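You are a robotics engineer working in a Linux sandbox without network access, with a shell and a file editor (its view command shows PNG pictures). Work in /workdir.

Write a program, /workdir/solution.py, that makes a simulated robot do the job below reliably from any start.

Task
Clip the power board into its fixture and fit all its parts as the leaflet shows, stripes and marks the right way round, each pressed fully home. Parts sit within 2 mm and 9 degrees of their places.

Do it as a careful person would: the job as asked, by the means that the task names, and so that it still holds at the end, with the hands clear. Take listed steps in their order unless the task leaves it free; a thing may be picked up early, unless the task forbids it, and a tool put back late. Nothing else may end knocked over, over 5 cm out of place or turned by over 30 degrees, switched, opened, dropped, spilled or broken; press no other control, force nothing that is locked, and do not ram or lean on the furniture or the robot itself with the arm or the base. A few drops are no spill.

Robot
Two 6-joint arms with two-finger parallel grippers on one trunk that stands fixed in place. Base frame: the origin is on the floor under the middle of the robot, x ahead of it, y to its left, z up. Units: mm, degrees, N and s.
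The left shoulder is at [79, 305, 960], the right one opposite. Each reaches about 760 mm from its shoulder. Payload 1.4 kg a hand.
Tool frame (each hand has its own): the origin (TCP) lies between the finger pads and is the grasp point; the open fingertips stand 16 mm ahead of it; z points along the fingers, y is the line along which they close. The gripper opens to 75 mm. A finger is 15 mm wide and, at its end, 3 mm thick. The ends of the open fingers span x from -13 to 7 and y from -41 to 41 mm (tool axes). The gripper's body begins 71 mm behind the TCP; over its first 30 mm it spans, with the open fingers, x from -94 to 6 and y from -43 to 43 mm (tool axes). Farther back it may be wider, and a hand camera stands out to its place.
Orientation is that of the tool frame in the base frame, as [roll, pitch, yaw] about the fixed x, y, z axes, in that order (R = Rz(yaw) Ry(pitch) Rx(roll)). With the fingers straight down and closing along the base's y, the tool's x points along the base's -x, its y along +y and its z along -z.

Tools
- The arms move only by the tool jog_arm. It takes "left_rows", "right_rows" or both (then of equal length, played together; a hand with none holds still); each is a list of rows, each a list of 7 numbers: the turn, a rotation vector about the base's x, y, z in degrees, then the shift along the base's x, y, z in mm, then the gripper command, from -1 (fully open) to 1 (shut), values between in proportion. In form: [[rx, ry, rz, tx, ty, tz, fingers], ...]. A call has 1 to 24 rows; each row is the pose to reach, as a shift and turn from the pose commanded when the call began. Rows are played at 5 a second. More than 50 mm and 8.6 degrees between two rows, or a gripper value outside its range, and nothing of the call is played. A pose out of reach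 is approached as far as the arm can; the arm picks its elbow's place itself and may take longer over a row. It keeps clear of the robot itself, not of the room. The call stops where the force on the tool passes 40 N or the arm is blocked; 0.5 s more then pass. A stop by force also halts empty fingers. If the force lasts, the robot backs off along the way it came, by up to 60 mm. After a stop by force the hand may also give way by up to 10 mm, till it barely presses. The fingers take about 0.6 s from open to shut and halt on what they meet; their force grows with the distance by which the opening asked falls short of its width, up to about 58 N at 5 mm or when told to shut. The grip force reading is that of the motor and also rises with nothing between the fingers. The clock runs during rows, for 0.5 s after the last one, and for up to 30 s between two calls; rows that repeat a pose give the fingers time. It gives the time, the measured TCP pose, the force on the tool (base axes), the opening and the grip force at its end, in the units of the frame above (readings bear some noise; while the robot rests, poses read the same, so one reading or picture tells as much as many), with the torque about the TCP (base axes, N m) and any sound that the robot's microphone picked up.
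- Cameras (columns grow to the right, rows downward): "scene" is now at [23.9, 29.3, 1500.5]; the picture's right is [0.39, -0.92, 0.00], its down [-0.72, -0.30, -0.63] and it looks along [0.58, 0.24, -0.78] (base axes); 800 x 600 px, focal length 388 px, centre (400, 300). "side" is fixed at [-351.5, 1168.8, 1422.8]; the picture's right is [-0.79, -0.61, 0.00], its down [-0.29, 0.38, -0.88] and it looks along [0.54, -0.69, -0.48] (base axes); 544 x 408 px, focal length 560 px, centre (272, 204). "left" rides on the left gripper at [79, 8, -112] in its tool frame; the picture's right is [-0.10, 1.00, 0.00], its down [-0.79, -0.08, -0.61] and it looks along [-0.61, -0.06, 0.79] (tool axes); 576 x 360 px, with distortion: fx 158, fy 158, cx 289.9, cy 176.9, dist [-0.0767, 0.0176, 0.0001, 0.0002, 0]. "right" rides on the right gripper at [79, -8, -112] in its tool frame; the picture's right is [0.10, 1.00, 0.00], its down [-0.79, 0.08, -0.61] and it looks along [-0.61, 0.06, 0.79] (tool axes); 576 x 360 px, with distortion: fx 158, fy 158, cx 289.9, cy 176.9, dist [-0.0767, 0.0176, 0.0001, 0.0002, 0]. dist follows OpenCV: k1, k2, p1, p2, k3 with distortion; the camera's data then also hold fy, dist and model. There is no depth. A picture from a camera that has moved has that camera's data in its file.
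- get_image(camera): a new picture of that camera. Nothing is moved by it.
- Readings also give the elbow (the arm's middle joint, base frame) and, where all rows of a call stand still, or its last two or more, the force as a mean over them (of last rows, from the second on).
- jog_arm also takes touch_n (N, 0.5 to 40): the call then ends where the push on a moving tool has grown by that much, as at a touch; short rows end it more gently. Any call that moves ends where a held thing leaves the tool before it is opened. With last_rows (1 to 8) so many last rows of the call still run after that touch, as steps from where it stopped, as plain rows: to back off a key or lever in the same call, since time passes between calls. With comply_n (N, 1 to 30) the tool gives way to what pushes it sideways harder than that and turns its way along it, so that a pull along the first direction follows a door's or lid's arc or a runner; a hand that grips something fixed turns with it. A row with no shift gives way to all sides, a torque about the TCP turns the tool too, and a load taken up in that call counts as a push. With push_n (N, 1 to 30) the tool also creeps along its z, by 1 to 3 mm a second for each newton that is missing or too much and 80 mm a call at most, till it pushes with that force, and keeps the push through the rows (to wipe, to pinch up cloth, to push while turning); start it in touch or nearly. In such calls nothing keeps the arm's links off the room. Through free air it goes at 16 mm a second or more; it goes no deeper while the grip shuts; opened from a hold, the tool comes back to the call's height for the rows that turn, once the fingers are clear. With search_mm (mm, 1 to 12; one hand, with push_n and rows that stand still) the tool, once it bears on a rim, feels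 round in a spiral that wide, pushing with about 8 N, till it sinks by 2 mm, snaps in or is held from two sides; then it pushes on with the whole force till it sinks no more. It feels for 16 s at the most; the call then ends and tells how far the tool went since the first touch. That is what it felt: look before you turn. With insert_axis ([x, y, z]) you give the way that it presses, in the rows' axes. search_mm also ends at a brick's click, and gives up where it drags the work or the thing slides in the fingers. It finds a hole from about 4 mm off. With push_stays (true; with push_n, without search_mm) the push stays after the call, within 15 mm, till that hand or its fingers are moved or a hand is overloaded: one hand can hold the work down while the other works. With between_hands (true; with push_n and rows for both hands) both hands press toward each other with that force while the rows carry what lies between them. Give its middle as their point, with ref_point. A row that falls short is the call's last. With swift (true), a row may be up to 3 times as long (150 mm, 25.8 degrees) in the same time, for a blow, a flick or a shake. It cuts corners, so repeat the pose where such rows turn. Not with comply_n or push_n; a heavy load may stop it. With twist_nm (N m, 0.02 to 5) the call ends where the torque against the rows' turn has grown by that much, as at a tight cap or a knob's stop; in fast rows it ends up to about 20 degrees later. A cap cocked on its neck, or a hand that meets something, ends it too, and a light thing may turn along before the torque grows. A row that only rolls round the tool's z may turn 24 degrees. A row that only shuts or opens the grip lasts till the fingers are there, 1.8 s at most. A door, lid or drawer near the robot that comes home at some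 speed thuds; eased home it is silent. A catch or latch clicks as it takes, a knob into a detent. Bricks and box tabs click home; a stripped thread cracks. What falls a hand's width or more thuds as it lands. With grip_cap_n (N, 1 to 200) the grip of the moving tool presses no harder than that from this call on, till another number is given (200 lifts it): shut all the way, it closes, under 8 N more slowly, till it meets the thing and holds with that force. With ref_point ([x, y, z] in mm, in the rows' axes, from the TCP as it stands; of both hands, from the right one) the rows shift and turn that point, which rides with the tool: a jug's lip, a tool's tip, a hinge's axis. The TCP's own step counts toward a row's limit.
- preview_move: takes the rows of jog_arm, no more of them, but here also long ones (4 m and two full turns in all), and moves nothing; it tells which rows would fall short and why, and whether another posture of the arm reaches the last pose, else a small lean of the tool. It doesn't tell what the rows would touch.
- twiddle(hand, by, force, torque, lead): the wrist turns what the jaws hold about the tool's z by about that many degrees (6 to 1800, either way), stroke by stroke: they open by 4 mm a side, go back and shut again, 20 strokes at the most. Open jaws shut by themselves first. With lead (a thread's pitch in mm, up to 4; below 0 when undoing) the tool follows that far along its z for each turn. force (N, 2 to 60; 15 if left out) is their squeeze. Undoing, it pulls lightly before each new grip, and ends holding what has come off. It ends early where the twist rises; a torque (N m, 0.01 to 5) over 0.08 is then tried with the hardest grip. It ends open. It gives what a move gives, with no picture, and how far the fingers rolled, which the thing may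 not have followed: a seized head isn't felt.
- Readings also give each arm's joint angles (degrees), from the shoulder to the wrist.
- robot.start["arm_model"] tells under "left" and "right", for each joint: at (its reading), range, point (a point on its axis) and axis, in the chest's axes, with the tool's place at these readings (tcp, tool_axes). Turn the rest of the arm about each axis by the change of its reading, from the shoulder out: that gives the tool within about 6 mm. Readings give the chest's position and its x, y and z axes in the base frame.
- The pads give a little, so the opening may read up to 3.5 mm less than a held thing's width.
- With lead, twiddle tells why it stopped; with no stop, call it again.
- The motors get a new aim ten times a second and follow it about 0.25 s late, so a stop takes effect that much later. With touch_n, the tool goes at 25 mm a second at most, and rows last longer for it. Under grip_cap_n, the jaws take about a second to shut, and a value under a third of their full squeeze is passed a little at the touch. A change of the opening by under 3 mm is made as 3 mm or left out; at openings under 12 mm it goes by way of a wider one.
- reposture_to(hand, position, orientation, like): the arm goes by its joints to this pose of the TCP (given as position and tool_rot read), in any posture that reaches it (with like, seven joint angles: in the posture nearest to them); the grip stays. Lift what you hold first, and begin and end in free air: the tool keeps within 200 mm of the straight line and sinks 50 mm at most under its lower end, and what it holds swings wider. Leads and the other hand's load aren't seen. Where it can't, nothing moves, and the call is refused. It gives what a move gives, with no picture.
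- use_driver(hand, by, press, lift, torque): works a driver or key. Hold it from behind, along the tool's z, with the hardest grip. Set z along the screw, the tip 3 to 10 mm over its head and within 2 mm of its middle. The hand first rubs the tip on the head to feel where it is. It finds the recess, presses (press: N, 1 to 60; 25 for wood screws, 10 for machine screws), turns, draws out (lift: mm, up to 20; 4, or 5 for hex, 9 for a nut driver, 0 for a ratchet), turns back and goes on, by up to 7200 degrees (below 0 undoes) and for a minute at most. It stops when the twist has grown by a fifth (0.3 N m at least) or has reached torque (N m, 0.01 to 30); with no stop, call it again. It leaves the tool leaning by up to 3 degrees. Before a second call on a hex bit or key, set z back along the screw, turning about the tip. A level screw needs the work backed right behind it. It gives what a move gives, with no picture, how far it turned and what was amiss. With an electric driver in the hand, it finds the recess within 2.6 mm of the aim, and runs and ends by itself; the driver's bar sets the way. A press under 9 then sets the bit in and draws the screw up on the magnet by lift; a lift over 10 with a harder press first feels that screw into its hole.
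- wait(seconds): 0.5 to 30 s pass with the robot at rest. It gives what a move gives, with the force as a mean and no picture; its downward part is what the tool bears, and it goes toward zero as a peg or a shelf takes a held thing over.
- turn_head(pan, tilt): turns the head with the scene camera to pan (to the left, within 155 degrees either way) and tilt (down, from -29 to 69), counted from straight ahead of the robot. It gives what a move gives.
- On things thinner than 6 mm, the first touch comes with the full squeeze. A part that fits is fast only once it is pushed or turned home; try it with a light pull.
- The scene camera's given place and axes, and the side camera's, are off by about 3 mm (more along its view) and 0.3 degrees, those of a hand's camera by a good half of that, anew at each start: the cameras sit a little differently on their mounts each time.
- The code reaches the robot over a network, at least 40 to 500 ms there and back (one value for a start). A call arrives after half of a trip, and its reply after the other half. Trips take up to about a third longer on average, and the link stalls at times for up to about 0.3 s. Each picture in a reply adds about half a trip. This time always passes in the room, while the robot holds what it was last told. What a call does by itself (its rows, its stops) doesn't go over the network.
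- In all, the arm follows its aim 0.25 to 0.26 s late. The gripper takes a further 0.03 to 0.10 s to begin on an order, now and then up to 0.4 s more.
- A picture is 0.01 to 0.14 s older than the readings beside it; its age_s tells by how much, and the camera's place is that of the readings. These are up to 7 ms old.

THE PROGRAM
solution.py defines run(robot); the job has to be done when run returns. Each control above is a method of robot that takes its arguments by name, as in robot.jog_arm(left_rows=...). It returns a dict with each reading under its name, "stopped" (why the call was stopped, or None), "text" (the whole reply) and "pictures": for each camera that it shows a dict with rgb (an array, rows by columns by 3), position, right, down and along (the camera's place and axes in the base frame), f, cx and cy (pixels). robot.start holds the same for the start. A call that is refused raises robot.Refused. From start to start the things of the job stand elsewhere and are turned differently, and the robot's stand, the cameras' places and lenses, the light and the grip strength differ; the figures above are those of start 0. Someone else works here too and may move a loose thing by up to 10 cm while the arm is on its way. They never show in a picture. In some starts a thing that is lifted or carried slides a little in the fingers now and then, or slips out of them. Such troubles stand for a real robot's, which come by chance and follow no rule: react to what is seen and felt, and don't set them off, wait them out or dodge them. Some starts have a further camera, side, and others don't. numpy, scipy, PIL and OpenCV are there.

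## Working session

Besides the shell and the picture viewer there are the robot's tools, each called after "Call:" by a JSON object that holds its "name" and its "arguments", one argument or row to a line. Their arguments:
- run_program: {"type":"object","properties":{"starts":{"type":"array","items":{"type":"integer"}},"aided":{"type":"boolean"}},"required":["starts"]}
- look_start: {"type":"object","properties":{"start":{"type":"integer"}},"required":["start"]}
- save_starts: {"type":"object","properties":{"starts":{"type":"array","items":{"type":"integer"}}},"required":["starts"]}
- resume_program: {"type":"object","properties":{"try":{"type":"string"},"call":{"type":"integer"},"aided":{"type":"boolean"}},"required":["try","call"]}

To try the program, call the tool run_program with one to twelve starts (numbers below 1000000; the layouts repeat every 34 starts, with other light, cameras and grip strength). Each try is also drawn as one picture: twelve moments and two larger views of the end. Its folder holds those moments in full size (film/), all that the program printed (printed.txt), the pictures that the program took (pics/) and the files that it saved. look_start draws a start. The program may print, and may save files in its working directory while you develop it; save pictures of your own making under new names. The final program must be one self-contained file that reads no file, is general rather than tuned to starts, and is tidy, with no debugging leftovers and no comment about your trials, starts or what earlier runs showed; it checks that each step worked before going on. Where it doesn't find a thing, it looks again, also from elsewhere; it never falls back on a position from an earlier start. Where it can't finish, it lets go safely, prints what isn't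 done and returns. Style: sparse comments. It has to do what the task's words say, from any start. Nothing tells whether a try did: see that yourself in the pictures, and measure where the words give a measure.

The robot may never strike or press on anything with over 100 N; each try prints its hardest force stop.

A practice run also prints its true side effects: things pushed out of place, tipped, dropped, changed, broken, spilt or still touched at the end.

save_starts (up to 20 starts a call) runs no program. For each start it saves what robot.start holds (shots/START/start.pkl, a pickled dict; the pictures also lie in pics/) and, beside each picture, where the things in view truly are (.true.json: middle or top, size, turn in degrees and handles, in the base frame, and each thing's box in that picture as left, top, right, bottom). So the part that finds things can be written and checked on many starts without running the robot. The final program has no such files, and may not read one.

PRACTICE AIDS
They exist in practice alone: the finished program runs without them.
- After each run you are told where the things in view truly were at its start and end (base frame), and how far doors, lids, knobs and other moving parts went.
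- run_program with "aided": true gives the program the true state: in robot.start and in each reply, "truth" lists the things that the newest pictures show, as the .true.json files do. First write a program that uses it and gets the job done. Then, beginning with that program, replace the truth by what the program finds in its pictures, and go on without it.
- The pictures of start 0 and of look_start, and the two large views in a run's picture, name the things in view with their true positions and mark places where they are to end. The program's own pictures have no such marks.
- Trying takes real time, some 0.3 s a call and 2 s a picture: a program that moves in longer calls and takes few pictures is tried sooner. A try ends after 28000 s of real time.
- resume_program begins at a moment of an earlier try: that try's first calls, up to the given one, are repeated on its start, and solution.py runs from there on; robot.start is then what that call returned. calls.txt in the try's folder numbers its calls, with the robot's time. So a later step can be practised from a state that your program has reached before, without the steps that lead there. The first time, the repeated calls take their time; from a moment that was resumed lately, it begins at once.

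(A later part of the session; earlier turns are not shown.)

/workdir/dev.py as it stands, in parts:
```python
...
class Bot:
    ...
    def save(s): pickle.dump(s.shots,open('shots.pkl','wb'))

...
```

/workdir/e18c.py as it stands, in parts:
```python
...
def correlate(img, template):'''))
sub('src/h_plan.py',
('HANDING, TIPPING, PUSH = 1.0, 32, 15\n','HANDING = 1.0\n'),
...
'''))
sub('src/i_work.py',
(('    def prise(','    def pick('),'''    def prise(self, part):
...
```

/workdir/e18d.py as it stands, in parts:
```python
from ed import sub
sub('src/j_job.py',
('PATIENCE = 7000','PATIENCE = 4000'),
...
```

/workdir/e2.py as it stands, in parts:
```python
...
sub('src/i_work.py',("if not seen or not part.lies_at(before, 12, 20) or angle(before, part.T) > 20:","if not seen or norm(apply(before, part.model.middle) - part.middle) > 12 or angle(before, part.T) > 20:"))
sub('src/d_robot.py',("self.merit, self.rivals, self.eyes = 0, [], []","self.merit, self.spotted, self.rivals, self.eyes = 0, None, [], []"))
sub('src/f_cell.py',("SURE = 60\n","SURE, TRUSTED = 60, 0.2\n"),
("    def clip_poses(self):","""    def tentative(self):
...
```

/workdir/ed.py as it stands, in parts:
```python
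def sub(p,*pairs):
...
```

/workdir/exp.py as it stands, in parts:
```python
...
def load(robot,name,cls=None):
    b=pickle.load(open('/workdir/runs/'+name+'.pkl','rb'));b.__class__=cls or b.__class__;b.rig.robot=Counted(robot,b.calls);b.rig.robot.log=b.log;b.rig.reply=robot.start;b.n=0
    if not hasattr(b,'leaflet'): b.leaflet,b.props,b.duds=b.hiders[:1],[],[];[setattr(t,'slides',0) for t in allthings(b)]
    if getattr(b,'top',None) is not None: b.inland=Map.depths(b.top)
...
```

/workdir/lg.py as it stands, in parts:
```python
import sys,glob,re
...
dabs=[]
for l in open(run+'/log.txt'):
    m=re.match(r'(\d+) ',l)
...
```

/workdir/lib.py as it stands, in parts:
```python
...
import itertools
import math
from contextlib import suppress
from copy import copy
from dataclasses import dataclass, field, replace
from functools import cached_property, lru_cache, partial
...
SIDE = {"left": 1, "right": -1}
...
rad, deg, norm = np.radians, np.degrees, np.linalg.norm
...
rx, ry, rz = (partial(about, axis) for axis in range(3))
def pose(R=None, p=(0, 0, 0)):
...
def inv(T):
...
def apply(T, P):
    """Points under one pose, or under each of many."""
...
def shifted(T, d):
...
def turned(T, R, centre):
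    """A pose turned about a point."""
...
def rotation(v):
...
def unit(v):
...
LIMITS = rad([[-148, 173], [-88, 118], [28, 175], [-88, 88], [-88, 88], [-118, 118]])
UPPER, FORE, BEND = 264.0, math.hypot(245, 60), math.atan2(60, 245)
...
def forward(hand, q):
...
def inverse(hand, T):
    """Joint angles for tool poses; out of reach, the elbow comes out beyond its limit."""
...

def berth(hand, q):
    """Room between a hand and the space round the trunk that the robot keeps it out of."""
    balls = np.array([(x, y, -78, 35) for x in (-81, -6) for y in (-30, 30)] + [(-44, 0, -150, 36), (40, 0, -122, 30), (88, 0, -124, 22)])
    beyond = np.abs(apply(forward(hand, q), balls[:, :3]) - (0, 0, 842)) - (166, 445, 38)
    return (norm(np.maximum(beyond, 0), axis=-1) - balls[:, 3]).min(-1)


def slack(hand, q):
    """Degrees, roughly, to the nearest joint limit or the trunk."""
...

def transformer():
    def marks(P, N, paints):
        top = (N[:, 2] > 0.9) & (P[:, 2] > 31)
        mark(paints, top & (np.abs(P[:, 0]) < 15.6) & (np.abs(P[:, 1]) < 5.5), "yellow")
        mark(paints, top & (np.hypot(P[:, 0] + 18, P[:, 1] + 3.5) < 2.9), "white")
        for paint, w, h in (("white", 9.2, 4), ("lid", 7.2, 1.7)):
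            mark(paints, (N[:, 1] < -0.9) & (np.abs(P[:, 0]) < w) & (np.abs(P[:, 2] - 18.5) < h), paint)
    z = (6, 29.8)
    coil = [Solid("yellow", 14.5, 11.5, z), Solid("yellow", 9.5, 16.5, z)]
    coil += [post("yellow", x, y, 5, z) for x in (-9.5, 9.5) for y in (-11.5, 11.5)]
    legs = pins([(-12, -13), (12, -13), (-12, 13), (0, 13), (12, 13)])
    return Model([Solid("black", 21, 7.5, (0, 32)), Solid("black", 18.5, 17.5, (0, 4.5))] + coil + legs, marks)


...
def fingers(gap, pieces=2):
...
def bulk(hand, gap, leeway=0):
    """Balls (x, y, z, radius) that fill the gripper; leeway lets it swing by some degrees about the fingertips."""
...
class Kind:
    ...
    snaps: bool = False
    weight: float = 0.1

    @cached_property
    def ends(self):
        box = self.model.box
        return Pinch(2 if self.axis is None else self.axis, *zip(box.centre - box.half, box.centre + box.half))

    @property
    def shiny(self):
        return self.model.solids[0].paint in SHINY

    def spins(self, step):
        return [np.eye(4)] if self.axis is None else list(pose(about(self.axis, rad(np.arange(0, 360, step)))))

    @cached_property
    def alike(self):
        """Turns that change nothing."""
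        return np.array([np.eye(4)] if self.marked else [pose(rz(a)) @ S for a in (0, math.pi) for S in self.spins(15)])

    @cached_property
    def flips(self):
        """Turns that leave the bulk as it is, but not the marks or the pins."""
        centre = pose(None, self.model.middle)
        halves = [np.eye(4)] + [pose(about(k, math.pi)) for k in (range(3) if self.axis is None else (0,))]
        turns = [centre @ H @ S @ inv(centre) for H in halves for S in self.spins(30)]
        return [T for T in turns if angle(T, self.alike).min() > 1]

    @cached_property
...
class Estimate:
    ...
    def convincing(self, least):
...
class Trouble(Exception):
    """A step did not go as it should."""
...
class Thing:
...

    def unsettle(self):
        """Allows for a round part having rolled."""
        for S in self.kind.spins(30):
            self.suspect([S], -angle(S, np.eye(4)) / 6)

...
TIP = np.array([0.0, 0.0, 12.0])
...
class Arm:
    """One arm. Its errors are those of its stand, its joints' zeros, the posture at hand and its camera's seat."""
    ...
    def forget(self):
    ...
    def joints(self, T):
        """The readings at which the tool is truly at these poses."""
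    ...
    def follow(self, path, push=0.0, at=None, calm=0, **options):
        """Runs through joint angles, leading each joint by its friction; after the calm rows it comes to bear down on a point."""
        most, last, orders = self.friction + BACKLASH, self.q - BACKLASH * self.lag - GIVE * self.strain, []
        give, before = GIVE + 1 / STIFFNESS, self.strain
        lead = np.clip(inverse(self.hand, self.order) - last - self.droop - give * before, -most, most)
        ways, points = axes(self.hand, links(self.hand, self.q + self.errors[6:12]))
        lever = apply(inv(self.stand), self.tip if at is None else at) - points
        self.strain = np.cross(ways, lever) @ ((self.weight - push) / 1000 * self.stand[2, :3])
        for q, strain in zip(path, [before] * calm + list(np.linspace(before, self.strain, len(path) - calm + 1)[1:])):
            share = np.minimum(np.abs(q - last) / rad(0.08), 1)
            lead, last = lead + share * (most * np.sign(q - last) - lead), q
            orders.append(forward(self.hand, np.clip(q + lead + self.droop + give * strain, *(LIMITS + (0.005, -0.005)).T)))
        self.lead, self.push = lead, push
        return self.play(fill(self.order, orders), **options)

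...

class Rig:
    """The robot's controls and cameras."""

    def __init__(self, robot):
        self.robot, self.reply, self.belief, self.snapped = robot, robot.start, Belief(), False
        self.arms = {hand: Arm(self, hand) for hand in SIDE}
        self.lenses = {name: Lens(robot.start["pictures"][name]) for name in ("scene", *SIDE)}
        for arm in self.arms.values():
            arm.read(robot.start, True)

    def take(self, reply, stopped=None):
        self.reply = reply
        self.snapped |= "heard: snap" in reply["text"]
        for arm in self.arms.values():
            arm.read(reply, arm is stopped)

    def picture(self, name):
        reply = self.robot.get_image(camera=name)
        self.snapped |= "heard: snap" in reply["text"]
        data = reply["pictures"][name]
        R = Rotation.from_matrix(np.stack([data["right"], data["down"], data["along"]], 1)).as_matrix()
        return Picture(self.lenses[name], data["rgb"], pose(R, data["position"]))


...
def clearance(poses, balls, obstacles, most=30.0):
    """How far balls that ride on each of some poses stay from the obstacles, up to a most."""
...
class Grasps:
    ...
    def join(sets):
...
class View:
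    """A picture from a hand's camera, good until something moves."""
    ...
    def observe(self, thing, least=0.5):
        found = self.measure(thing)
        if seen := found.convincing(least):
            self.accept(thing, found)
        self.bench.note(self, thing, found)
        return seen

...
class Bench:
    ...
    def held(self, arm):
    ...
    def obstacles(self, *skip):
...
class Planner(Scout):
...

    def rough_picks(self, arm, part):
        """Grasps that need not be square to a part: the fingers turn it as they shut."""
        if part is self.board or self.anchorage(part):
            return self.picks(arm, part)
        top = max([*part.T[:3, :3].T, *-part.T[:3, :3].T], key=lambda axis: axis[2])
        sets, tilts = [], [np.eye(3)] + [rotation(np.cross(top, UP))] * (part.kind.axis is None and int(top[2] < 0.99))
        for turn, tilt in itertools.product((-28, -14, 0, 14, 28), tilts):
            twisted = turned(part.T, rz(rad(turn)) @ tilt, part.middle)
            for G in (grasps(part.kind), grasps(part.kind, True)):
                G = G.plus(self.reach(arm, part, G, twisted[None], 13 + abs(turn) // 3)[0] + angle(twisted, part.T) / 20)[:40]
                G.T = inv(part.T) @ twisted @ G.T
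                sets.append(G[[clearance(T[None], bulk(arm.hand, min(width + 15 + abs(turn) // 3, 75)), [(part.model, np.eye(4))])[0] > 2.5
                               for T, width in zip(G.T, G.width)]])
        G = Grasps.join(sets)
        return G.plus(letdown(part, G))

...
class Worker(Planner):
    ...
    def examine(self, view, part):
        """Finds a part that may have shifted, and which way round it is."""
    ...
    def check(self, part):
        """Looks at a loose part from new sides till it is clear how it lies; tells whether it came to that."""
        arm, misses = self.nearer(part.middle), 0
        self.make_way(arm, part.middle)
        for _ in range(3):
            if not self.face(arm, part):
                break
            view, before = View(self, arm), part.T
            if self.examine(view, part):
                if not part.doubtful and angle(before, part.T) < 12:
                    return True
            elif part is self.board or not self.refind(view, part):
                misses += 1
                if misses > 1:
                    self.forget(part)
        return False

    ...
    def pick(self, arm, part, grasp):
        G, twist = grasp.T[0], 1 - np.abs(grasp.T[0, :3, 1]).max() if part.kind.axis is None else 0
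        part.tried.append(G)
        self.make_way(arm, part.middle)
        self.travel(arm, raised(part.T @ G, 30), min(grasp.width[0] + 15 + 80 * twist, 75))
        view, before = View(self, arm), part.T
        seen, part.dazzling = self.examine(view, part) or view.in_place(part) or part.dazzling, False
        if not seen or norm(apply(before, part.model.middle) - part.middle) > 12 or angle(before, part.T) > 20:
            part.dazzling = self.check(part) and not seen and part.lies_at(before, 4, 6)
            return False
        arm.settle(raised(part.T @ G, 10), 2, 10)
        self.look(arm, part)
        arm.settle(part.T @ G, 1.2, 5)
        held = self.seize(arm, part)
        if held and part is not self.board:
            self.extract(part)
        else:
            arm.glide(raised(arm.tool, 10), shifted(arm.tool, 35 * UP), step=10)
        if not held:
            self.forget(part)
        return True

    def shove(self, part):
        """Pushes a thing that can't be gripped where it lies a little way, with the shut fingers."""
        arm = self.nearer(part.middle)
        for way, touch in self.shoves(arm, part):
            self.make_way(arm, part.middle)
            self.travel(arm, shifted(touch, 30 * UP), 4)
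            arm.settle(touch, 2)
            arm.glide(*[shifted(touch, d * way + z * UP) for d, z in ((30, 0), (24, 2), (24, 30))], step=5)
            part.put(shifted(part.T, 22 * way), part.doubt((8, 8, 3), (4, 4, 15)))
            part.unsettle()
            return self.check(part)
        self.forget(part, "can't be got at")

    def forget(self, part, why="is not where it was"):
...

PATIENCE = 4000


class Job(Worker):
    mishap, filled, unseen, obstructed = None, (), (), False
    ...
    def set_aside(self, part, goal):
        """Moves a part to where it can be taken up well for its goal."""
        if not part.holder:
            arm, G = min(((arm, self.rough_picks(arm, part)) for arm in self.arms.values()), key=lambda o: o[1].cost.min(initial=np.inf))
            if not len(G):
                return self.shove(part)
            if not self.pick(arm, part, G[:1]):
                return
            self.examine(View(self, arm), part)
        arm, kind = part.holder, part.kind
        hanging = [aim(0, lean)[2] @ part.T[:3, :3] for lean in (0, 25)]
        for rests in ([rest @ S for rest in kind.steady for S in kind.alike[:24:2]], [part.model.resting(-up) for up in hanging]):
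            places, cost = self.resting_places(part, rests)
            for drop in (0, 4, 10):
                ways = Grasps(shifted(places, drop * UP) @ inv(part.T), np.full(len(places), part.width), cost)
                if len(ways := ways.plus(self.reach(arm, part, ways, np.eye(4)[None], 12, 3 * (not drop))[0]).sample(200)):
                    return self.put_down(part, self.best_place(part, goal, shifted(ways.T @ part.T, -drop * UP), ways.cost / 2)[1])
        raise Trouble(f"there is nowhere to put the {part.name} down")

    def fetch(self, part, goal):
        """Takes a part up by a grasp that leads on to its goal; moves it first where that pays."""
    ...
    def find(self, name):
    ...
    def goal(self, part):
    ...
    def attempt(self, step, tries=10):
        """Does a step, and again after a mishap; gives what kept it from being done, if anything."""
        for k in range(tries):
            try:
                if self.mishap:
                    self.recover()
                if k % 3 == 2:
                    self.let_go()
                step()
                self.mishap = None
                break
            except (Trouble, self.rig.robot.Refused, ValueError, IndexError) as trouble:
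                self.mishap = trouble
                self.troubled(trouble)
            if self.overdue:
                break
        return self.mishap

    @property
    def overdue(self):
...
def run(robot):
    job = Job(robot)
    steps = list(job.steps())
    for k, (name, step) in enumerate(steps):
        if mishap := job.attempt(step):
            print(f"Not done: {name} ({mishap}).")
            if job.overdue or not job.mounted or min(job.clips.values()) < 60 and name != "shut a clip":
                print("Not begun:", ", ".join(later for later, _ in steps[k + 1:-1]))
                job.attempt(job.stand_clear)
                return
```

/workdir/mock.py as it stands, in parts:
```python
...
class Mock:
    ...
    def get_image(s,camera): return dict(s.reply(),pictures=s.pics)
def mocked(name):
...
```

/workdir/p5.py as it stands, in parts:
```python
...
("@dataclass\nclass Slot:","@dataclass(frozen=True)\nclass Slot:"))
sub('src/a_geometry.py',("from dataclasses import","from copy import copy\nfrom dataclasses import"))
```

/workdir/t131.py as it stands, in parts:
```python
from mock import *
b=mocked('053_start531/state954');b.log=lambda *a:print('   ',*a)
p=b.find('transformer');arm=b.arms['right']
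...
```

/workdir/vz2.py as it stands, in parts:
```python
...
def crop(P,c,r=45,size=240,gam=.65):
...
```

View /workdir/v/r534.png

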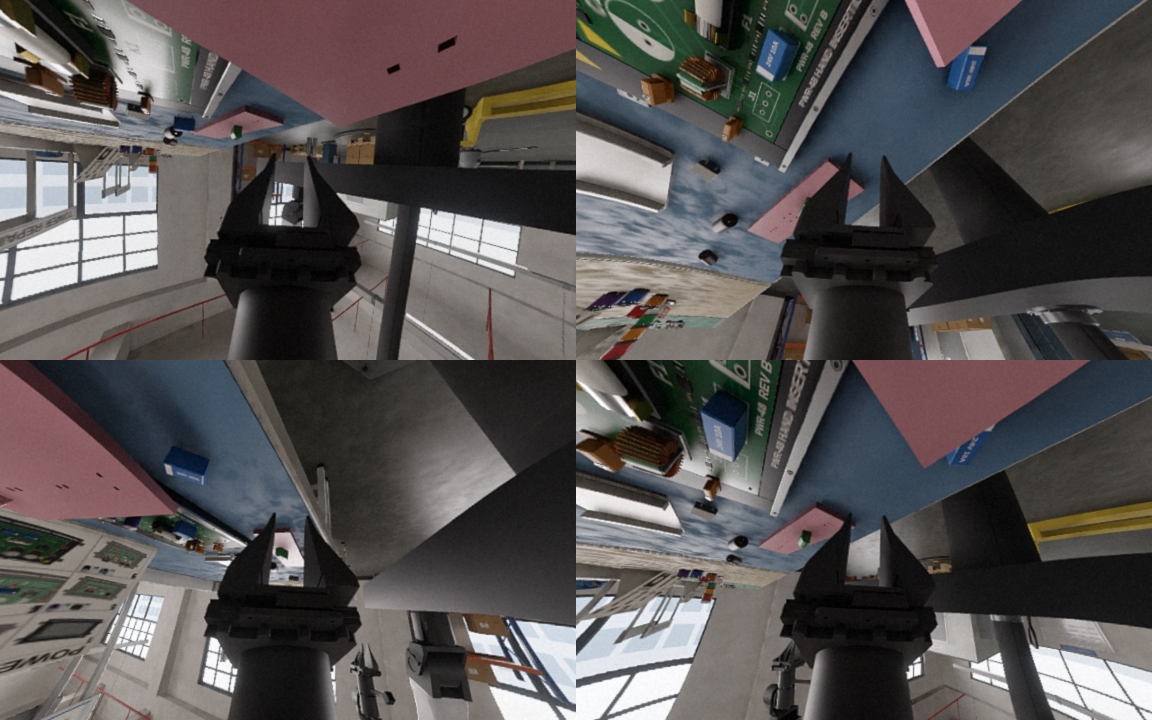

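```bash
cd /workdir; sed -n 150,338p src/g_find.py
```

```text
    def overlook(self, patch, least=13):
        """The same for a patch of the table, with a hand's camera."""
        arm = self.nearer(patch.middle)
        self.make_way(arm, patch.middle)
        if not self.face(arm, patch):
            return []
        shot = View(self, arm)
        if patch is self.fixture:
            shot.observe(patch)
        view = Map(replace(shot.picture(), others=self.bodies(arm) + self.leaflet))
        return self.strays(view, view.oddness(self.flats()) * (self.top | view.table()), least)

    def strays(self, view, oddness, least):
        self.charted(view, oddness)
        self.lookout = view.source.camera[:3, 3]
        if not self.mounted:
            oddness[(np.abs(apply(inv(self.fixture.T), Map.POINTS)[..., :2]) < (93, 58)).all(2)] *= 1.8
        return view.blobs(oddness * ~grow(view.cover(self.loose(self.mounted and self.board, *self.tentative())), 3), least)

    def chart(self, picture):
        """Finds the big things."""
        view = Map(picture)
        self.top = view.table()
        self.inland = Map.depths(self.top)
        if not self.fixture:
            self.find_fixture(view)
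        if not self.board:
            self.find_board(view)
        self.leaflet = self.leaflet or self.find_leaflet(picture)
        self.furniture, ahead = [], deg(heading(self.fixture.T))
        for model, span in zip(PLATES + (REST,), (45, 90, 90)):
            found = Map(replace(picture, others=picture.others + self.leaflet + self.flats())).locate(model, TABLE, ahead + np.arange(-span, span, 9))
            self.furnished([found])
            if found.match > 0.4 and found.presence > 0.3 and found.gain > 0:
                self.furniture.append((model, found.T))
        self.props = [] if self.mounted else [(Model([Solid("white", 100, 85, (-40, -3))]), self.board.T)]

    def charted(self, *a):
        pass

    def flats(self):
        return self.furniture + [(FIXTURE, self.fixture.T), (BOARD.model, self.board.T)] + self.clip_poses()

    def bare(self, spots):
        return Map.at(self.plain, spots) > 27

    def ground(self, place, radius):
        """The lowest and the highest level that a thing at some place may lie on."""
        ring = np.array([(r * math.cos(a), r * math.sin(a)) for r in (0, radius / 2, radius) for a in rad(range(0, 360, 45))])
        levels = np.arange(TABLE, TABLE + 25, 0.5)
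        P = np.dstack([np.broadcast_to((place[:2] + ring)[:, None], (len(ring), len(levels), 2)), np.tile(levels, (len(ring), 1))])
        inside = np.any([model.distance(apply(inv(T), P)) < 0.25 for model, T in self.flats() if model is not CLIP], 0)
        tops = np.where(inside, levels, TABLE).max(1)
        return tops.min(), tops.max()

    def sieve(self, picture, place):
        def on_table(spots):
            return Map.at(self.top, spots) | (norm((spots - place)[:, :2], axis=1) < 25)
        picture = replace(picture, others=picture.others + self.leaflet)
        return Sieve(picture, np.r_[place[:2], np.mean(self.ground(place, 15)) + 12], 28, self.flats(), on_table)

    def guesses(self, search, place, name):
        """The poses in which a kind of part would explain a picture best, with the doubt that goes with each."""
        kind = KINDS[name]
        size, found = norm(kind.model.box.half), []
        low, high = self.ground(place, size)
        level, uneven = (low + high) / 2, min(high - low, 10)
        starts = search.best(kind.model, lying(kind.rests, place, level, 20 - 5 * kind.shiny), 8, -500 * kind.shiny)
        starts = [search.climb(kind.model, *start, range(0 if uneven > 2 and k < 4 else 2, 3)) for k, start in enumerate(starts)]
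        if kind.shiny:
            fins = Search(search.picture, np.r_[place[:2], level + 12], 30, 35, grain=0.02)
            for start in fins.best(kind.model, lying(kind.rests[:1], place, low, 8), 2):
                starts.append((0, fins.climb(kind.model, *start, range(3))[1]))
        for gain, T in starts:
            cov = spread((5, 5, 3 + uneven / 2), (5 + uneven / 2, 5 + uneven / 2, 8), pose(T[:3, :3].T, kind.model.middle))
            cov += spread(0, 30 * (np.arange(3) == kind.axis))
            estimate = fit(search.picture, kind.model, T, cov, (1.2, 0.7, 0, 0))
            plausible = estimate.match + estimate.presence / 2 > 0.72 and min(estimate.match, estimate.presence) > 0.3
            if estimate.striking or plausible and estimate.last.light > 0.47 and (estimate.gain > -30 or estimate.presence > 0.6):
                found.append(((estimate.gain + 0.6 * gain) * (1 - 0.15 * kind.oddity(estimate.T)), estimate, T, cov))
        return sorted(found, key=lambda guess: -guess[0])

    def missing(self):
        return [name for name in KINDS if sum(part.name == name and part.merit > TRUSTED for part in self.parts) < sum(slot.kind == name for slot in SLOTS)]

    def classify(self, picture, place, wanted, least=0.075):
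        """The kinds of part that a picture may show at a place, the best first: score, merit (that for its size), name and guesses."""
        search, level, likely, found = self.sieve(picture, place), np.mean(self.ground(place, 15)), [], []
        keen = wanted if len(wanted) < 3 else ()
        for name, kind in KINDS.items():
            rests = kind.rests if name in keen else kind.rests[:6:2]
            likely += [(*best, name) for best in search.best(kind.model, lying(rests, place, level, 30), 1, -100 - 400 * kind.shiny)]
        likely.sort(key=lambda entry: -entry[0])
        for k, (gain, T, name) in enumerate(likely):
            model = KINDS[name].model
            if name in keen or k < 3 and gain > 0.3 * likely[0][0] or name in wanted and KINDS[name].shiny:
                guesses = self.guesses(search, apply(T, model.middle) if gain > 0 else place, name)
                guesses = [guess for guess in guesses if norm((apply(guess[1].T, model.middle) - place)[:2]) < 50]
                size = ConvexHull(model.hull).area * (picture.lens.f / norm(T[:3, 3] - picture.camera[:3, 3])) ** 1.5
                if guesses and guesses[0][0] > least * size and not self.belongs(picture, guesses[0][1]):
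                    score = guesses[0][0] * 0.6 ** sum(dud == name and norm((spot - place)[:2]) < 20 for dud, spot in self.duds)
                    found.append((score, score / size + TRUSTED * guesses[0][1].striking, name, guesses))
        self.identified(place, found)
        return sorted(found, key=lambda entry: -entry[0])

    def identify(self, lump):
        """Takes stock of the part at a lump's place, from a second side where the first leaves doubt."""
        place, arm, done = lump.middle, self.nearer(lump.middle), False
        self.make_way(arm, place)
        for lead, least in ((1.6, 0.13), (0.5, 0.075)):
            if done or not self.face(arm, lump, shun=[(lump.model, lump.T)]):
                break
            view = View(self, arm)
            lump.eyes.append(apply(inv(lump.T), arm.eye))
            while self.missing() and not self.explained(place):
                found = self.classify(view.picture(), place, self.missing(), least)
                score, merit, name, guesses = next((entry for entry in found if entry[2] in self.missing()), (0, 0, None, None))
                if score <= lead * max([0] + [entry[0] for entry in found if entry[2] != name]) or not self.enter(view, merit, name, guesses):
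                    break
                done = True
        if not done and len(self.missing()) < 3:
            self.barren.append(place)

    def enter(self, view, merit, name, guesses):
        """Notes a part in place of the tentative ones there; tells whether the looks from different sides make it certain."""
        part = Thing(self.belief, name, KINDS[name], guesses[0][1].T, np.eye(6))
        earlier = [old for old in self.tentative() if norm(old.middle - part.middle) < 15]
        self.parts = [old for old in self.parts if old not in earlier] + [part]
        self.recognise(view, part, guesses)
        part.spotted = view.arm.eye
        part.merit = merit + sum(old.merit for old in earlier if old.name == name and norm(old.spotted - part.spotted) > 50)
        return part.merit > TRUSTED

    def explained(self, place):
        """Whether a known part lies at a place, or stood in the way when that was seen."""
        line = place + np.outer(range(0, 31, 6), unit(self.lookout - place))
        return any(part.merit > TRUSTED and (part.model.distance(apply(inv(part.world), line)) < (11, 4, 2, 2, 2, 2)).any() for part in self.parts)

    def belongs(self, picture, found):
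        """Whether what looks like a part is as well explained by one of the big things."""
        whole = np.zeros(picture.rgb.shape[:2])
        for model, T in self.flats():
            if found.last and model.distance(apply(inv(T), found.T[:3, 3])) < 30:
                c = fit(picture, model, T, spread(3, 4 if model is CLIP else 0.6), (2, 1, 0, 0)).last
                if c:
                    whole[c.cut] = np.maximum(whole[c.cut], c.gains)
        return not found.last or np.minimum(whole[found.last.cut], found.last.gains).clip(0).sum() > 0.6 * found.last.gains.clip(0).sum()

    def recognise(self, view, part, guesses):
        """Takes the best guess for a part's pose, and keeps the others in mind."""
        (_, best, T, cov), kind = guesses[0], part.kind
        part.put(T, cov)
        view.accept(part, view.measure(part, best.T))
        part.rivals = []
        part.suspect(kind.flips + [inv(best.T) @ other.T for _, other, _, _ in guesses[1:]], 0)
        view.weigh(part)

    def identified(self, *a):
        pass

    def in_fixture(self, place):
        return (np.abs(apply(inv(self.fixture.T), place)[:2]) < (140, 100)).all()

    def inspect(self, places):
        """Takes a close look at the places that no known part accounts for; till the board is in, only in the fixture."""
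        kept = [lump for lump in self.unknown if all(norm((lump[1][:3, 3] - place)[:2]) > 30 for place in places)]
        self.unknown = [(LUMP.model, pose(None, (*place[:2], TABLE))) for place in places] + kept
        while self.missing():
            efforts = [self.effort(T[:3, 3]) + 400 * k / len(self.missing()) if self.mounted or self.in_fixture(T[:3, 3]) else np.inf for k, (_, T) in enumerate(self.unknown)]
            if not np.isfinite(efforts).any():
                return
            lump = Thing(Belief(), "lump", LUMP, self.unknown.pop(int(np.argmin(efforts)))[1], np.eye(6))
            if not self.explained(lump.middle) and all(norm(lump.middle - place) > 12 for place in self.barren):
                self.identify(lump)
        self.unknown = []

    def effort(self, place):
        return norm(self.nearer(place).tip - place)

    def take_stock(self):
        """Looks for the missing parts, with the head and then from the hands, till all are known."""
        patches = [partial(self.overlook, Thing(Belief(), "patch", BOARD, pose(None, (x, s * y, TABLE)), np.eye(6)))
                   for x, y in ((260, 200), (260, 620), (520, 480), (580, 150)) for s in (-1, 1)]
        self.barren = []
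        for look in (self.survey, *patches[:2], partial(self.overlook, self.fixture, 7), partial(self.survey, 0, 8), *patches[2:],
                     partial(self.survey, 25, 7), partial(self.survey, -25, 7)):
            self.inspect(look())
            if not self.missing():
                return
```

```bash
cd /workdir; cp -r src src_bak18; head -22 src/a_geometry.py; cat > e19.py <<'E'
from ed import sub
sub('src/a_geometry.py',("import math\n","import math\nimport re\nimport time\n"),
("def berth(hand, q):",'''def attainable(q):
    """Joint angles within the limits; a stretched arm falls short of its aim and doesn't sink under it."""
    low, high = (LIMITS + (0.005, -0.005)).T
    return np.clip(q + max(low[2] - q[2], 0) * np.array([0, -FORE, UPPER + FORE, -UPPER, 0, 0]) / (UPPER + FORE), low, high)


def berth(hand, q):'''))
sub('src/d_robot.py',
("for q, strain in zip(path, [before]","for q, strain in zip(map(attainable, path), [before]"),
("forward(self.hand, np.clip(q + lead + self.droop + give * strain, *(LIMITS + (0.005, -0.005)).T))","forward(self.hand, attainable(q + lead + self.droop + give * strain))"),
("    def unsettle(self):",'''    def stays_held(self, T):
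        """Whether a pose leaves a thing between the fingers that hold it, if any do."""
        return not self.holder or norm(apply(T @ inv(self.T), TIP) - self.holder.tip) < 16

    def unsettle(self):'''),
("        self.arms = {hand: Arm(self, hand) for hand in SIDE}\n","        self.arms, self.deadline = {hand: Arm(self, hand) for hand in SIDE}, time.time() + PATIENCE\n"),
('''class Rig:''','''PATIENCE, GRACE = 9500, 300


class Rig:'''),
('''    def take(self, reply, stopped=None):
        self.reply = reply
        self.snapped |= "heard: snap" in reply["text"]
''','''    @property
    def overdue(self):
        return time.time() > self.deadline

    def listen(self, reply):
        """A part snaps as it goes home, and pops as it comes out."""
        for sound in re.findall("snap|pop", "".join(re.findall("heard:.*", reply["text"]))):
            self.snapped = sound == "snap"

    def take(self, reply, stopped=None):
        self.reply = reply
        self.listen(reply)
'''),
('''        reply = self.robot.get_image(camera=name)
        self.snapped |= "heard: snap" in reply["text"]
''','''        if self.overdue:
            raise Trouble("the time is up")
        reply = self.robot.get_image(camera=name)
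        self.listen(reply)
'''))
sub('src/f_cell.py',("if seen := found.convincing(least):","if seen := found.convincing(least) and thing.stays_held(found.T):"))
sub('src/h_plan.py',
("def rough_picks(self, arm, part):","def rough_picks(self, arm, part, slant=0):"),
("        for turn, tilt in itertools.product((-28, -14, 0, 14, 28), tilts):\n            twisted = turned(part.T, rz(rad(turn)) @ tilt, part.middle)\n",
'''        if slant:
            outward = unit((part.middle - (60, 300 * SIDE[arm.hand], 0)) * (1, 1, 0))
            tilts = [rotation(rad(side * slant) * outward) for side in (1, -1)]
        for turn, tilt in itertools.product((-28, -14, 0, 14, 28), tilts):
            twisted, extra = turned(part.T, rz(rad(turn)) @ tilt, part.middle), int(math.hypot(turn, slant)) // 3
'''),
("twisted[None], 13 + abs(turn) // 3)","twisted[None], 13 + extra)"),("min(width + 15 + abs(turn) // 3, 75)","min(width + 15 + extra, 75)"))
sub('src/i_work.py',
("                misses += 1\n","                misses += 1\n                part.eyes.append(apply(inv(part.world), arm.eye))\n"),
("with the shut fingers.\"\"\"\n        arm = self.nearer","with the shut fingers; tells whether there is a way to.\"\"\"\n        arm = self.nearer"),
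('''            return self.check(part)
        self.forget(part, "can't be got at")
''','''            self.check(part)
            return True
        return False

    def dislodge(self, part):
        """Takes a part up in any way, or else pushes it along; tells whether it is held."""
        for slant in (0, 14, 24):
            arm, G = min(((arm, self.rough_picks(arm, part, slant)) for arm in self.arms.values()), key=lambda o: o[1].cost.min(initial=np.inf))
            if len(G):
                return self.pick(arm, part, G[:1])
            if not slant and self.shove(part):
                return False
        self.forget(part, "can't be got at")
'''))
sub('src/j_job.py',("PATIENCE = 4000\n\n\n",""),
('''            arm, G = min(((arm, self.rough_picks(arm, part)) for arm in self.arms.values()), key=lambda o: o[1].cost.min(initial=np.inf))
            if not len(G):
                return self.shove(part)
            if not self.pick(arm, part, G[:1]):
                return
            self.examine(View(self, arm), part)
''','''            if not self.dislodge(part):
                return
            self.examine(View(self, part.holder), part)
'''),
('''    @property
    def overdue(self):
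        return self.rig.reply["t"] > PATIENCE

''',''),("            if self.overdue:","            if self.rig.overdue:"),("if job.overdue or","if job.rig.overdue or"),
("                job.attempt(job.stand_clear)\n","                job.rig.deadline = max(job.rig.deadline, time.time() + GRACE)\n                job.attempt(job.stand_clear)\n"))
E
python e19.py && python build.py && grep -n "heard" runs/053_start541/calls.txt | head -3; grep -nE "\b(re|time)\b *[=,]" lib.py | head
cat > t132.py <<'E'
from mock import *
b=mocked('053_start531/state954');b.log=lambda *a:print('   ',*a);b.rig.deadline=1e99
p=b.find('transformer');arm=b.arms['right']
for s in (14,24):
    G=b.rough_picks(arm,p,s);W=p.T@G.T;print(s,len(G),G.cost[:5],slack('right',arm.joints(W[:5])) if len(G) else '',clearance(W[:5],bulk('right',50),b.obstacles(p),30.) if len(G) else '')
t0=time.time();b.fetch(p,b.goal(p));print('cpu',round(time.time()-t0,1),p.holder and p.holder.hand,p.middle)
q=rad([23,78,30,80,-2,24]);T=forward('left',q);out=unit((T[:3,3]-(60,300,0))*(1,1,0))
for d in (0,2,4,8,20): print(d,forward('left',attainable(inverse('left',shifted(T,d*out))))[:3,3]-T[:3,3],forward('left',np.clip(inverse('left',shifted(T,d*out)),*LIMITS.T))[:3,3]-T[:3,3])
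f=open('/workdir/runs/053_start541/replies.pkl','rb');seq=[]
while True:
    try: r=pickle.load(f)[2]
    except EOFError: break
    if 'heard' in r['text']: b.rig.listen(r);seq.append((re.findall('.*heard.*',r['text']),b.rig.snapped))
print(seq)
E
time python t132.py
```

```text
"""Clips the power board into its fixture and fits its parts as the leaflet shows."""
import itertools
import math
from contextlib import suppress
from copy import copy
from dataclasses import dataclass, field, replace
from functools import cached_property, lru_cache, partial

import cv2
import numpy as np
from scipy.linalg import block_diag
from scipy.ndimage import maximum_filter
from scipy.spatial import ConvexHull
from scipy.spatial.distance import cdist
from scipy.spatial.transform import Rotation

cv2.setNumThreads(1)

TABLE = 740.0
SIDE = {"left": 1, "right": -1}
OTHER = {"left": "right", "right": "left"}
UP = np.array([0.0, 0.0, 1.0])
14 3 [4.1 4.7 5.4] [3. 5. 4.] [1.5 0.8 0.9]
24 61 [2.9 3.  3.  3.1 3.1] [7.6 6.  7.5 4.2 6.5] [4.2 3.8 6.3 4.8 8.5]
    plan transformer inf None None
    plan transformer 1.5417205277082455 right (np.int64(33), array([  6.8,   0. ,  13.4,   0. , -55. ,  -0. ]))
cpu 10.4 right [ 391.9 -175.   795.9]
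0 [0. 0. 0.] [0. 0. 0.]
2 [ 0.9 -0.5 -0.1] [-4.1  1.6 -4.6]
4 [ 0.9 -0.6 -0.2] [-21.4   8.9 -18.7]
8 [ 0.8 -0.8 -0.5] [-48.1  20.  -38.1]
20 [ 0.6 -1.4 -1.3] [-48.6  19.7 -38.7]
[(['heard: snap'], True), (['heard: snap'], True), (['heard: pop'], False), (['heard: snap'], True), (['heard: thud, thud'], True), (['heard: thud, thud, thud, thud'], True)]
real	0m12.979s
user	0m22.874s
sys	0m0.570s
```

```bash
cd /workdir; sed -i 's/for slant in (0, 14, 24):/for slant in (0, 24, 14):/' src/i_work.py; cat > t133.py <<'E'
from lib import *
import pickle,glob
np.set_printoptions(precision=1,suppress=True,linewidth=200)
def load(n):
    f=open(f'/workdir/runs/053_start{n}/replies.pkl','rb');R=[]
    while True:
        try: R.append(pickle.load(f))
        except EOFError: return R
def Q(r,h): return deg(inverse(h,pose(Rotation.from_euler('xyz',r[h+'_tool_rot'],degrees=True).as_matrix(),r[h+'_position'])))
if __name__=='__main__':
  for n in (523,524,525,531,533,534,535,536,537,541,542,543):
    out=[];last=-99
    for k,kw,r in load(n):
        for h in SIDE:
            if k=='jog_arm' and h+'_rows' in kw:
                q=Q(r,h);s=np.minimum(q-deg(LIMITS[:,0]),deg(LIMITS[:,1])-q)
                if (s.min()<1.2 or s[2]<2.5) and r['t']-last>20: last=r['t'];out.append(f"{r['t']:.0f}{h[0]}j{s.argmin()}")
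                if r['stopped'] and 'held' not in r['stopped']: out.append(f"STOP{r['t']:.0f}{h[0]}{q.round().astype(int)}{''.join(re.findall('at (..) N',r['stopped']))}")
    print(n,*out)
E
python t133.py
```

```text
523
524 1019rj2 STOP2806r[53 60 60 24  7 11]
525 2414rj3
531 848lj2 STOP850l[23 78 29 85 -2 24]80 1345rj2 2879lj2
533 403lj2 427lj2 STOP1566l[28 42 97 26 18 37]50 STOP2911r[50 70 55  9 24 17]
534
535 1258lj3 1351rj3 2353rj2
536 1274rj2 3132rj3
537 1552lj2 1927lj2
541 STOP1735r[ 33  57  69  48 -12 -66]48
542
543 STOP1877l[35 47 93  8 30 43] STOP1920l[ 34  65  53  63  -1 -98]43 STOP1960r[37 67 49 41 -3 -1] STOP2146l[36 42 98  5 30 39]
```

```bash
cd /workdir; D='board 0|fixture 0|furn|weigh|plan|shift|press (17|23|8)'; python lg.py 053_start542 560 879 "$D|see " | cut -c1-120; echo; python lg.py 053_start524 720 1130 "$D|see " | cut -c1-120; echo;  python lg.py 053_start533 880 1000 "$D|see " | cut -c1-120
```

```text
579 seize left True 8.9 10 [0 .7 0 0 0 -.1] 
606 seize left True 36.7 38 [0.1 0 0 0 -.2 -.2] 
620 gauged [0 .3 14.9 123.8 124.7 -6.4] moved [0 -1.2 -.8 -.2 0 -.4] 
648 gauged [0.1 -3.5 15.1 124.8 124.3 -7.2] moved [0 3.8 -.2 -.1 -.7 .7] 
695 dab 99 [1.6 .1 1.7] [1.6 .1 1.7] True  z: -2.5 -2.3 -2.4 -2.7 -2.2 -2.7 -2.2
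695 TROUBLE the fuse doesn't snap in @fill.fit_part.insert 
712 seize left True 36.7 38 [-.4 0 0 0 .1 0 ] 
729 gauged [0.2 .4 13.7 -125.4 124.9 6.6] moved [0 -3.3 .7 -.3 -.9 -.2] 
802 dab 99 [-1.1 -.1 .4] [-1.1 -.1 .4] True  z: 1.1 -1 7.1 1.3 2 6.8 5.6 6.9 5.9
802 TROUBLE the fuse doesn't snap in @fill.fit_part.insert 
822 seize left True 36.7 38 [1.6 0 0 0 -.6 0 ] 
834 gauged [0.1 -2.1 14 -124.5 125.2 5.8] moved [0 1.2 .9 .1 -.3 .3] 
866 dab 99 [0.2 -.2 .1] [0.2 -.2 .1] True  z: -.2 3.1 -.1
874 !! ['heard: snap'] 
877 press 0 [1.6 -1.1 -.4] 
879 sits True 1 [-.1 -1 2.9 0 -.2 -.1] 40 
879 sits True 0 [-.9 -.4 .8 -.3 2 .5] 79 
879 == 10 fit the choke call 423 cpu 213 MB 279 

735 !! ['right hand out of reach,approached as far as the arm can: row 12 (row 12: the arm would meet the other arm; sho
764 gauged [-.1 .3 14.6 120.5 120.6 -11.5] moved [-.2 1.7 .4 .5 1 -.2] 
810 dab 99 [0 0 0] [0 0 0] False  z: 2.6 5.7 2.5 1.9 2.4 1.8 2.4
818 press 27 [1.9 -.5 24.6] 
820 press 31 [0.7 -.3 30.2] 
821 press 35 [0 .2 30.4] 
825 press 0 [-.1 -.2 1 ] 
839 press 27 [-1.5 0 17.3] 
840 press 31 [-1.7 -.2 22 ] 
841 press 35 [-1.6 -.2 28.4] 
843 press 39 [-1.1 .5 31.6] 
847 press 0 [0 1.1 3.6] 
849 TROUBLE the fuse doesn't snap in @fill.fit_part.insert 
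852 ident 145 [390.1 102.3] fuse 525 M0.26 m0.92 p0.96 | header 282 M0.09 m0.80 p0.75 | 
893 seize right True 8.6 10 [0 .5 -.2 0 0 0 ] 
923 seize right True 36.7 38 [1.1 0 0 0 -.1 .1] 
973 gauged [-.5 16.9 5.4 107.6 108.1 -28.9] moved [0 -9.5 8.5 .4 2.5 -1 ] 
1019 dab 99 [-3 -2.8 -4.6] [-3 -2.8 -4.6] True  z: 3.5 1.5 7.1 -5.3 6.2
1019 TROUBLE the fuse doesn't snap in @fill.fit_part.insert 
1050 seize left True 39.6 38 [1.7 0 0 0 -.5 .1] 
1050 !! ['stopped in row 5 (left hand): the held thing left the tool; the commanded pose is now the measured one'] 
1051 TROUBLE the left hand lost its hold @lift.glide.follow [35 23 117 18 15 32] [-74 12 87 72 1 1] 
1068 belongs 
1068 belongs 
1068 ident 192 [453.4 180.1] 
1076 belongs 
1076 ident 193 [453.4 180.1] 
1082 ident 194 [372.6 100.9] fuse 505 M0.35 m0.91 p0.98 | 
1101 seize left True 36.7 38 [-.2 0 0 0 0 .2] 
1116 gauged [0.2 -2.9 16.6 -116.3 115.9 22.5] moved [0.1 -2.4 -2.5 -.4 -.8 -.4] 

898 dab 99 [-6.6 -1 -2.2] [-6.6 -1 -2.2] True  z: -2 -1.9 -2.5 -1.8
898 TROUBLE the fuse doesn't snap in @fill.fit_part.insert 
927 seize left False 23.8 38 [0 0 0 0 0 0] 
929 TROUBLE the fuse is not where it was @fetch.set_aside.pick 
946 belongs 
946 ident 161 [538.4 201.2] 
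956 ident 162 [538.4 201.2] 
974 ident 165 [534.5 85.1] 
983 ident 166 [534.5 85.1] 
988 ident 167 [474 133.2] fuse 244 M0.18 m0.93 p0.98 | header 274 M0.14 m0.83 p0.95 | 
998 ident 168 [474 133.2] 
```

```bash
cd /workdir; for d in runs/052_*; do echo "# $d: $(grep -v -E ' see | weigh|furn|ident|press|belongs' $d/log.txt | cut -c1-70 | tail -9 | tr -s ' ' | tr '\n' ';')"; done | cut -c1-520; python - <<'E'
from PIL import Image
import numpy as np,glob
fs=sorted(glob.glob('/workdir/runs/053_start534/film/*.png'));print([f.split('/')[-1] for f in fs])
sc=sorted(glob.glob('/workdir/runs/053_start534/scene*.png'));print([f.split('/')[-1] for f in sc][:12])
ims=[np.array(Image.open(f).convert('RGB')) for f in fs[1:5]]
Image.fromarray(np.vstack([np.hstack(ims[:2]),np.hstack(ims[2:])])).save('/workdir/v/f534.png')
import json
for n in range(34):
    seen={}
    for c in ('scene','side','left','right'):
        try:
            for t in json.load(open(f'/workdir/shots/{n}/pics/000_{c}.true.json'))['things']:
                if t['name']=='transformer': seen=t
        except Exception: pass
    if seen and seen['centre'][2]>760: print(n,seen['centre'],seen['tilt'],seen['foot_top_z'])
E
```

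```text
# runs/052_start126: 64 seize left True 29.2 30 [-0.1 0. -0. -0. -0.1 -0. ];75 !! ['stopped in row 5 (left hand): the held thing left the tool; ;110 seize left True 28.8 30 [ 0.1 0. 0. 0. -0.1 0.1];116 !! ['stopped in row 5 (left hand): the held thing left the tool;;155 seize left True 29.2 30 [ 0. -0. 0. -0. -0.1 -0. ];204 seize left True 29.2 30 [-0.7 -0. -0. 0. -0.1 0.1];
# runs/052_start160: 68 seize left True 28.8 30 [ 0.3 -0. 0. -0. -0. -0. ];115 seize left True 29.0 30 [-0.2 0. 0. 0. 0.1 -0. ];163 seize left True 29.0 30 [-0.3 0. 0. -0. 0.1 -0. ];
# runs/052_start194: 63 seize left True 28.8 30 [ 0.3 -0. 0. 0. -0. -0.2];68 !! ['stopped in row 5 (left hand): the held thing left the tool; ;101 seize left True 28.8 30 [-0.9 0. 0. -0. 0.1 -0.2];106 !! ['stopped in row 4 (left hand): the held thing left the tool;;139 seize left True 28.8 30 [-0.2 0. 0. -0. 0.2 -0.1];144 !! ['stopped in row 4 (left hand): the held thing left the tool;;176 seize left True 28.8 30 [ 0.3 -0. 0. -0. -0. -0.1];
# runs/052_start228: 66 seize left True 28.9 30 [ 0. -0. 0. -0. -0. -0.2];116 seize left True 28.9 30 [ 0.2 0. -0. -0. 0.1 0.3];161 seize left True 28.9 30 [-1. 0. 0. 0. 0.1 -0.1];209 seize left True 29.4 30 [-0. -0. 0. -0. 0.1 0. ];
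# runs/052_start24: 77 seize left True 29.1 30 [-0.3 0. -0. 0. -0.1 -0. ];129 seize left True 29.1 30 [ 0.2 -0. -0. -0. 0. -0.1];184 seize left True 28.9 30 [-0.3 -0. -0. 0. -0. 0. ];
# runs/052_start262: 71 seize right True 23.1 24 [ 0. 0.8 0. 0.1 0. -0.1];174 seize right True 42.3 42 [ 0.3 0. -0. -0. 0.1 0.1];266 seize right True 41.3 42 [-0.4 0. -0. 0. -0.2 -0.3];
# runs/052_start296: 70 seize right True 23.1 24 [ 0. -0.2 0. -0.1 -0. 0.1];188 seize right True 33.9 33 [-0. -0.6 -0. 0.3 0. -0. ];
# runs/052_start330: 70 seize right True 23.0 24 [ 0. 0.6 0. 0.1 -0. -0. ];179 seize right True 41.4 42 [-0.6 0. -0. -0. -0.1 -0.2];240 seize right True 41.6 42 [ 1.3 0. -0. 0. 0. 0.2];
# runs/052_start58: 61 seize left True 28.9 30 [ 0.1 -0. 0. 0. -0. -0.1];71 !! ['stopped in row 5 (left hand): the held thing left the tool; ;105 seize left True 28.9 30 [-0.7 0. 0. -0. 0.1 -0.2];112 !! ['stopped in row 6 (left hand): the held thing left the tool;;145 seize left True 28.9 30 [-0.4 -0. -0. -0. -0.1 0. ];192 seize left True 29.2 30 [ 0.2 -0. -0. 0. 0.1 -0. ];
# runs/052_start92: 69 seize left True 28.8 30 [ 0.1 -0. -0. 0. 0.1 -0.1];74 !! ['stopped in row 5 (left hand): the force on the tool passed i;110 seize left True 28.8 30 [ 0.1 -0. 0. -0. -0.1 -0. ];120 !! ['stopped in row 4 (left hand): the held thing left the tool;;157 seize left True 28.8 30 [-0.6 0. 0. -0. 0.1 -0. ];208 seize left True 29.1 30 [ 0.6 0. -0. 0. 0.1 0.1];
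['00_0s.png', '01_95s.png', '02_246s.png', '03_515s.png', '04_993s.png', '05_1359s.png', '06_1613s.png', '07_2121s.png', '08_2822s.png', '09_3288s.png', '10_3773s.png', '11_4248s.png']
['scene001.png', 'scene033.png', 'scene058.png', 'scene322.png', 'scene338.png', 'scene387.png', 'scene394.png', 'scene424.png', 'scene449.png', 'scene452.png', 'scene453.png', 'scene454.png']
24 [607.0, -380.0, 762.0] 1 [742.0, 781.0]
```

View /workdir/v/f534.png

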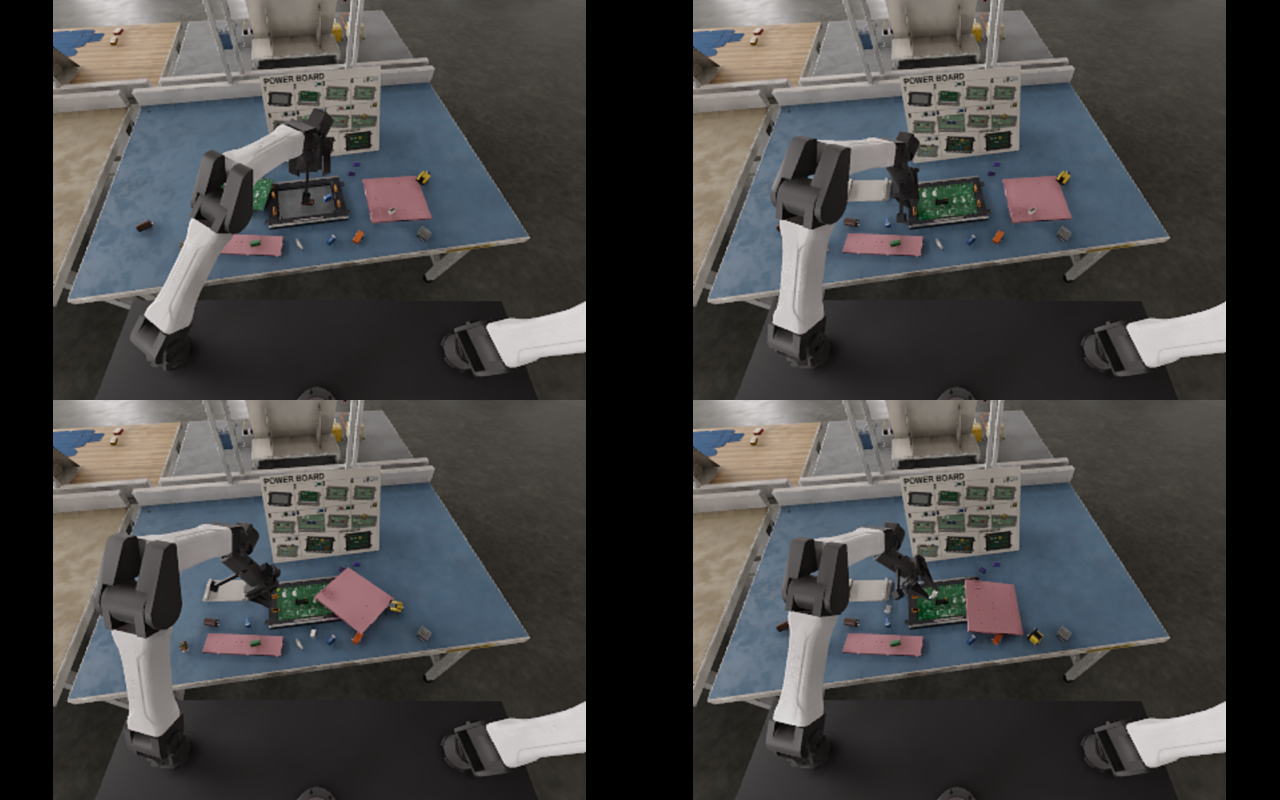

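```bash
cd /workdir; cat > t134.py <<'E'
from t133 import *
from PIL import Image
import json
d='runs/053_start536/'
ims=[]
for n in (358,359,360):
    f=pickle.load(open(d+f'fit{n:03d}.pkl','rb'));ims.append(np.array(Image.open(d+f['file'])));print(f['T'][:3,3],f['T'][:3,2])
sc=sorted(glob.glob(d+'scene3*.png'));ims.append(np.array(Image.open(sc[0]).crop((250,200,650,450)).resize((576,360))))
Image.fromarray(np.vstack([np.hstack(ims[:2]),np.hstack(ims[2:])])).save('v/t536.png')
print([t for t in json.load(open('shots/26/pics/000_scene.true.json'))['things'] if t['name']=='transformer'])
for k,kw,r in load(536):
    if 1704<(r.get('t') or 0)<1719: print(r['t'],r['right_position'],r['right_force'],r['right_finger_gap'],np.array(kw.get('right_rows',[[0]])[-1]))
E
python t134.py
```

```text
[ 486.1 -238.3  746.1] [-0.1 -0.1  1. ]
[ 486.8 -237.8  745.9] [-0.1 -0.1  1. ]
[ 486.9 -238.1  745.9] [-0.1 -0.1  1. ]
[{'name': 'transformer', 'centre': [487.0, -238.0, 760.0], 'size': [42.0, 35.0, 38.0], 'yaw': 123.0, 'tilt': 7, 'foot_top_z': [739.0, 781.0]}]
1704.7 [484.4, -235.7, 776.0] [-0.1, -0.1, 1.1] 47.9 [  0.9   0.2   1.5   1.2  11.5 -19.5  -0.3]
1706.0 [486.5, -237.0, 767.7] [-1.6, -0.3, 0.5] 47.9 [ 0.3 -0.9 -0.8  9.6 -4.8 -5.  -0.3]
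1707.1 [486.8, -237.9, 768.0] [-1.4, 0.2, -0.3] 31.5 [0. 0. 0. 0. 0. 0. 1.]
1708.8 [485.3, -239.4, 766.9] [-0.1, 0.8, 12.0] 31.5 [ -3.9   8.2   0.4 -38.5 -12.1 -35.2   1. ]
1710.4 [485.7, -235.6, 769.9] [-1.0, -0.3, 11.3] 31.5 [-4.9  5.9  0.7  1.6  3.5  5.3  1. ]
1712.1 [489.4, -233.9, 773.5] [2.0, 0.3, 11.1] 31.5 [-2.8  3.6  0.1 11.6  5.   2.9  1. ]
1713.7 [492.4, -232.2, 776.1] [0.1, 0.4, 10.6] 31.5 [-3.1  3.2  0.  13.2  4.7  0.6  1. ]
1715.4 [492.1, -231.8, 777.7] [-0.8, -0.5, 1.0] 31.5 [ 2.3 -3.9 -0.1 15.9  7.1 41.2  1. ]
1717.3 [491.8, -233.2, 818.1] [0.4, -0.3, -0.4] 0.0 [ 0.1 -0.9  0.1  2.5 -6.7 50.2  1. ]
1718.4 [491.5, -232.7, 817.7] [-0.3, 0.2, 0.9] 30.1 [0.  0.  0.  0.  0.  0.  0.2]
```

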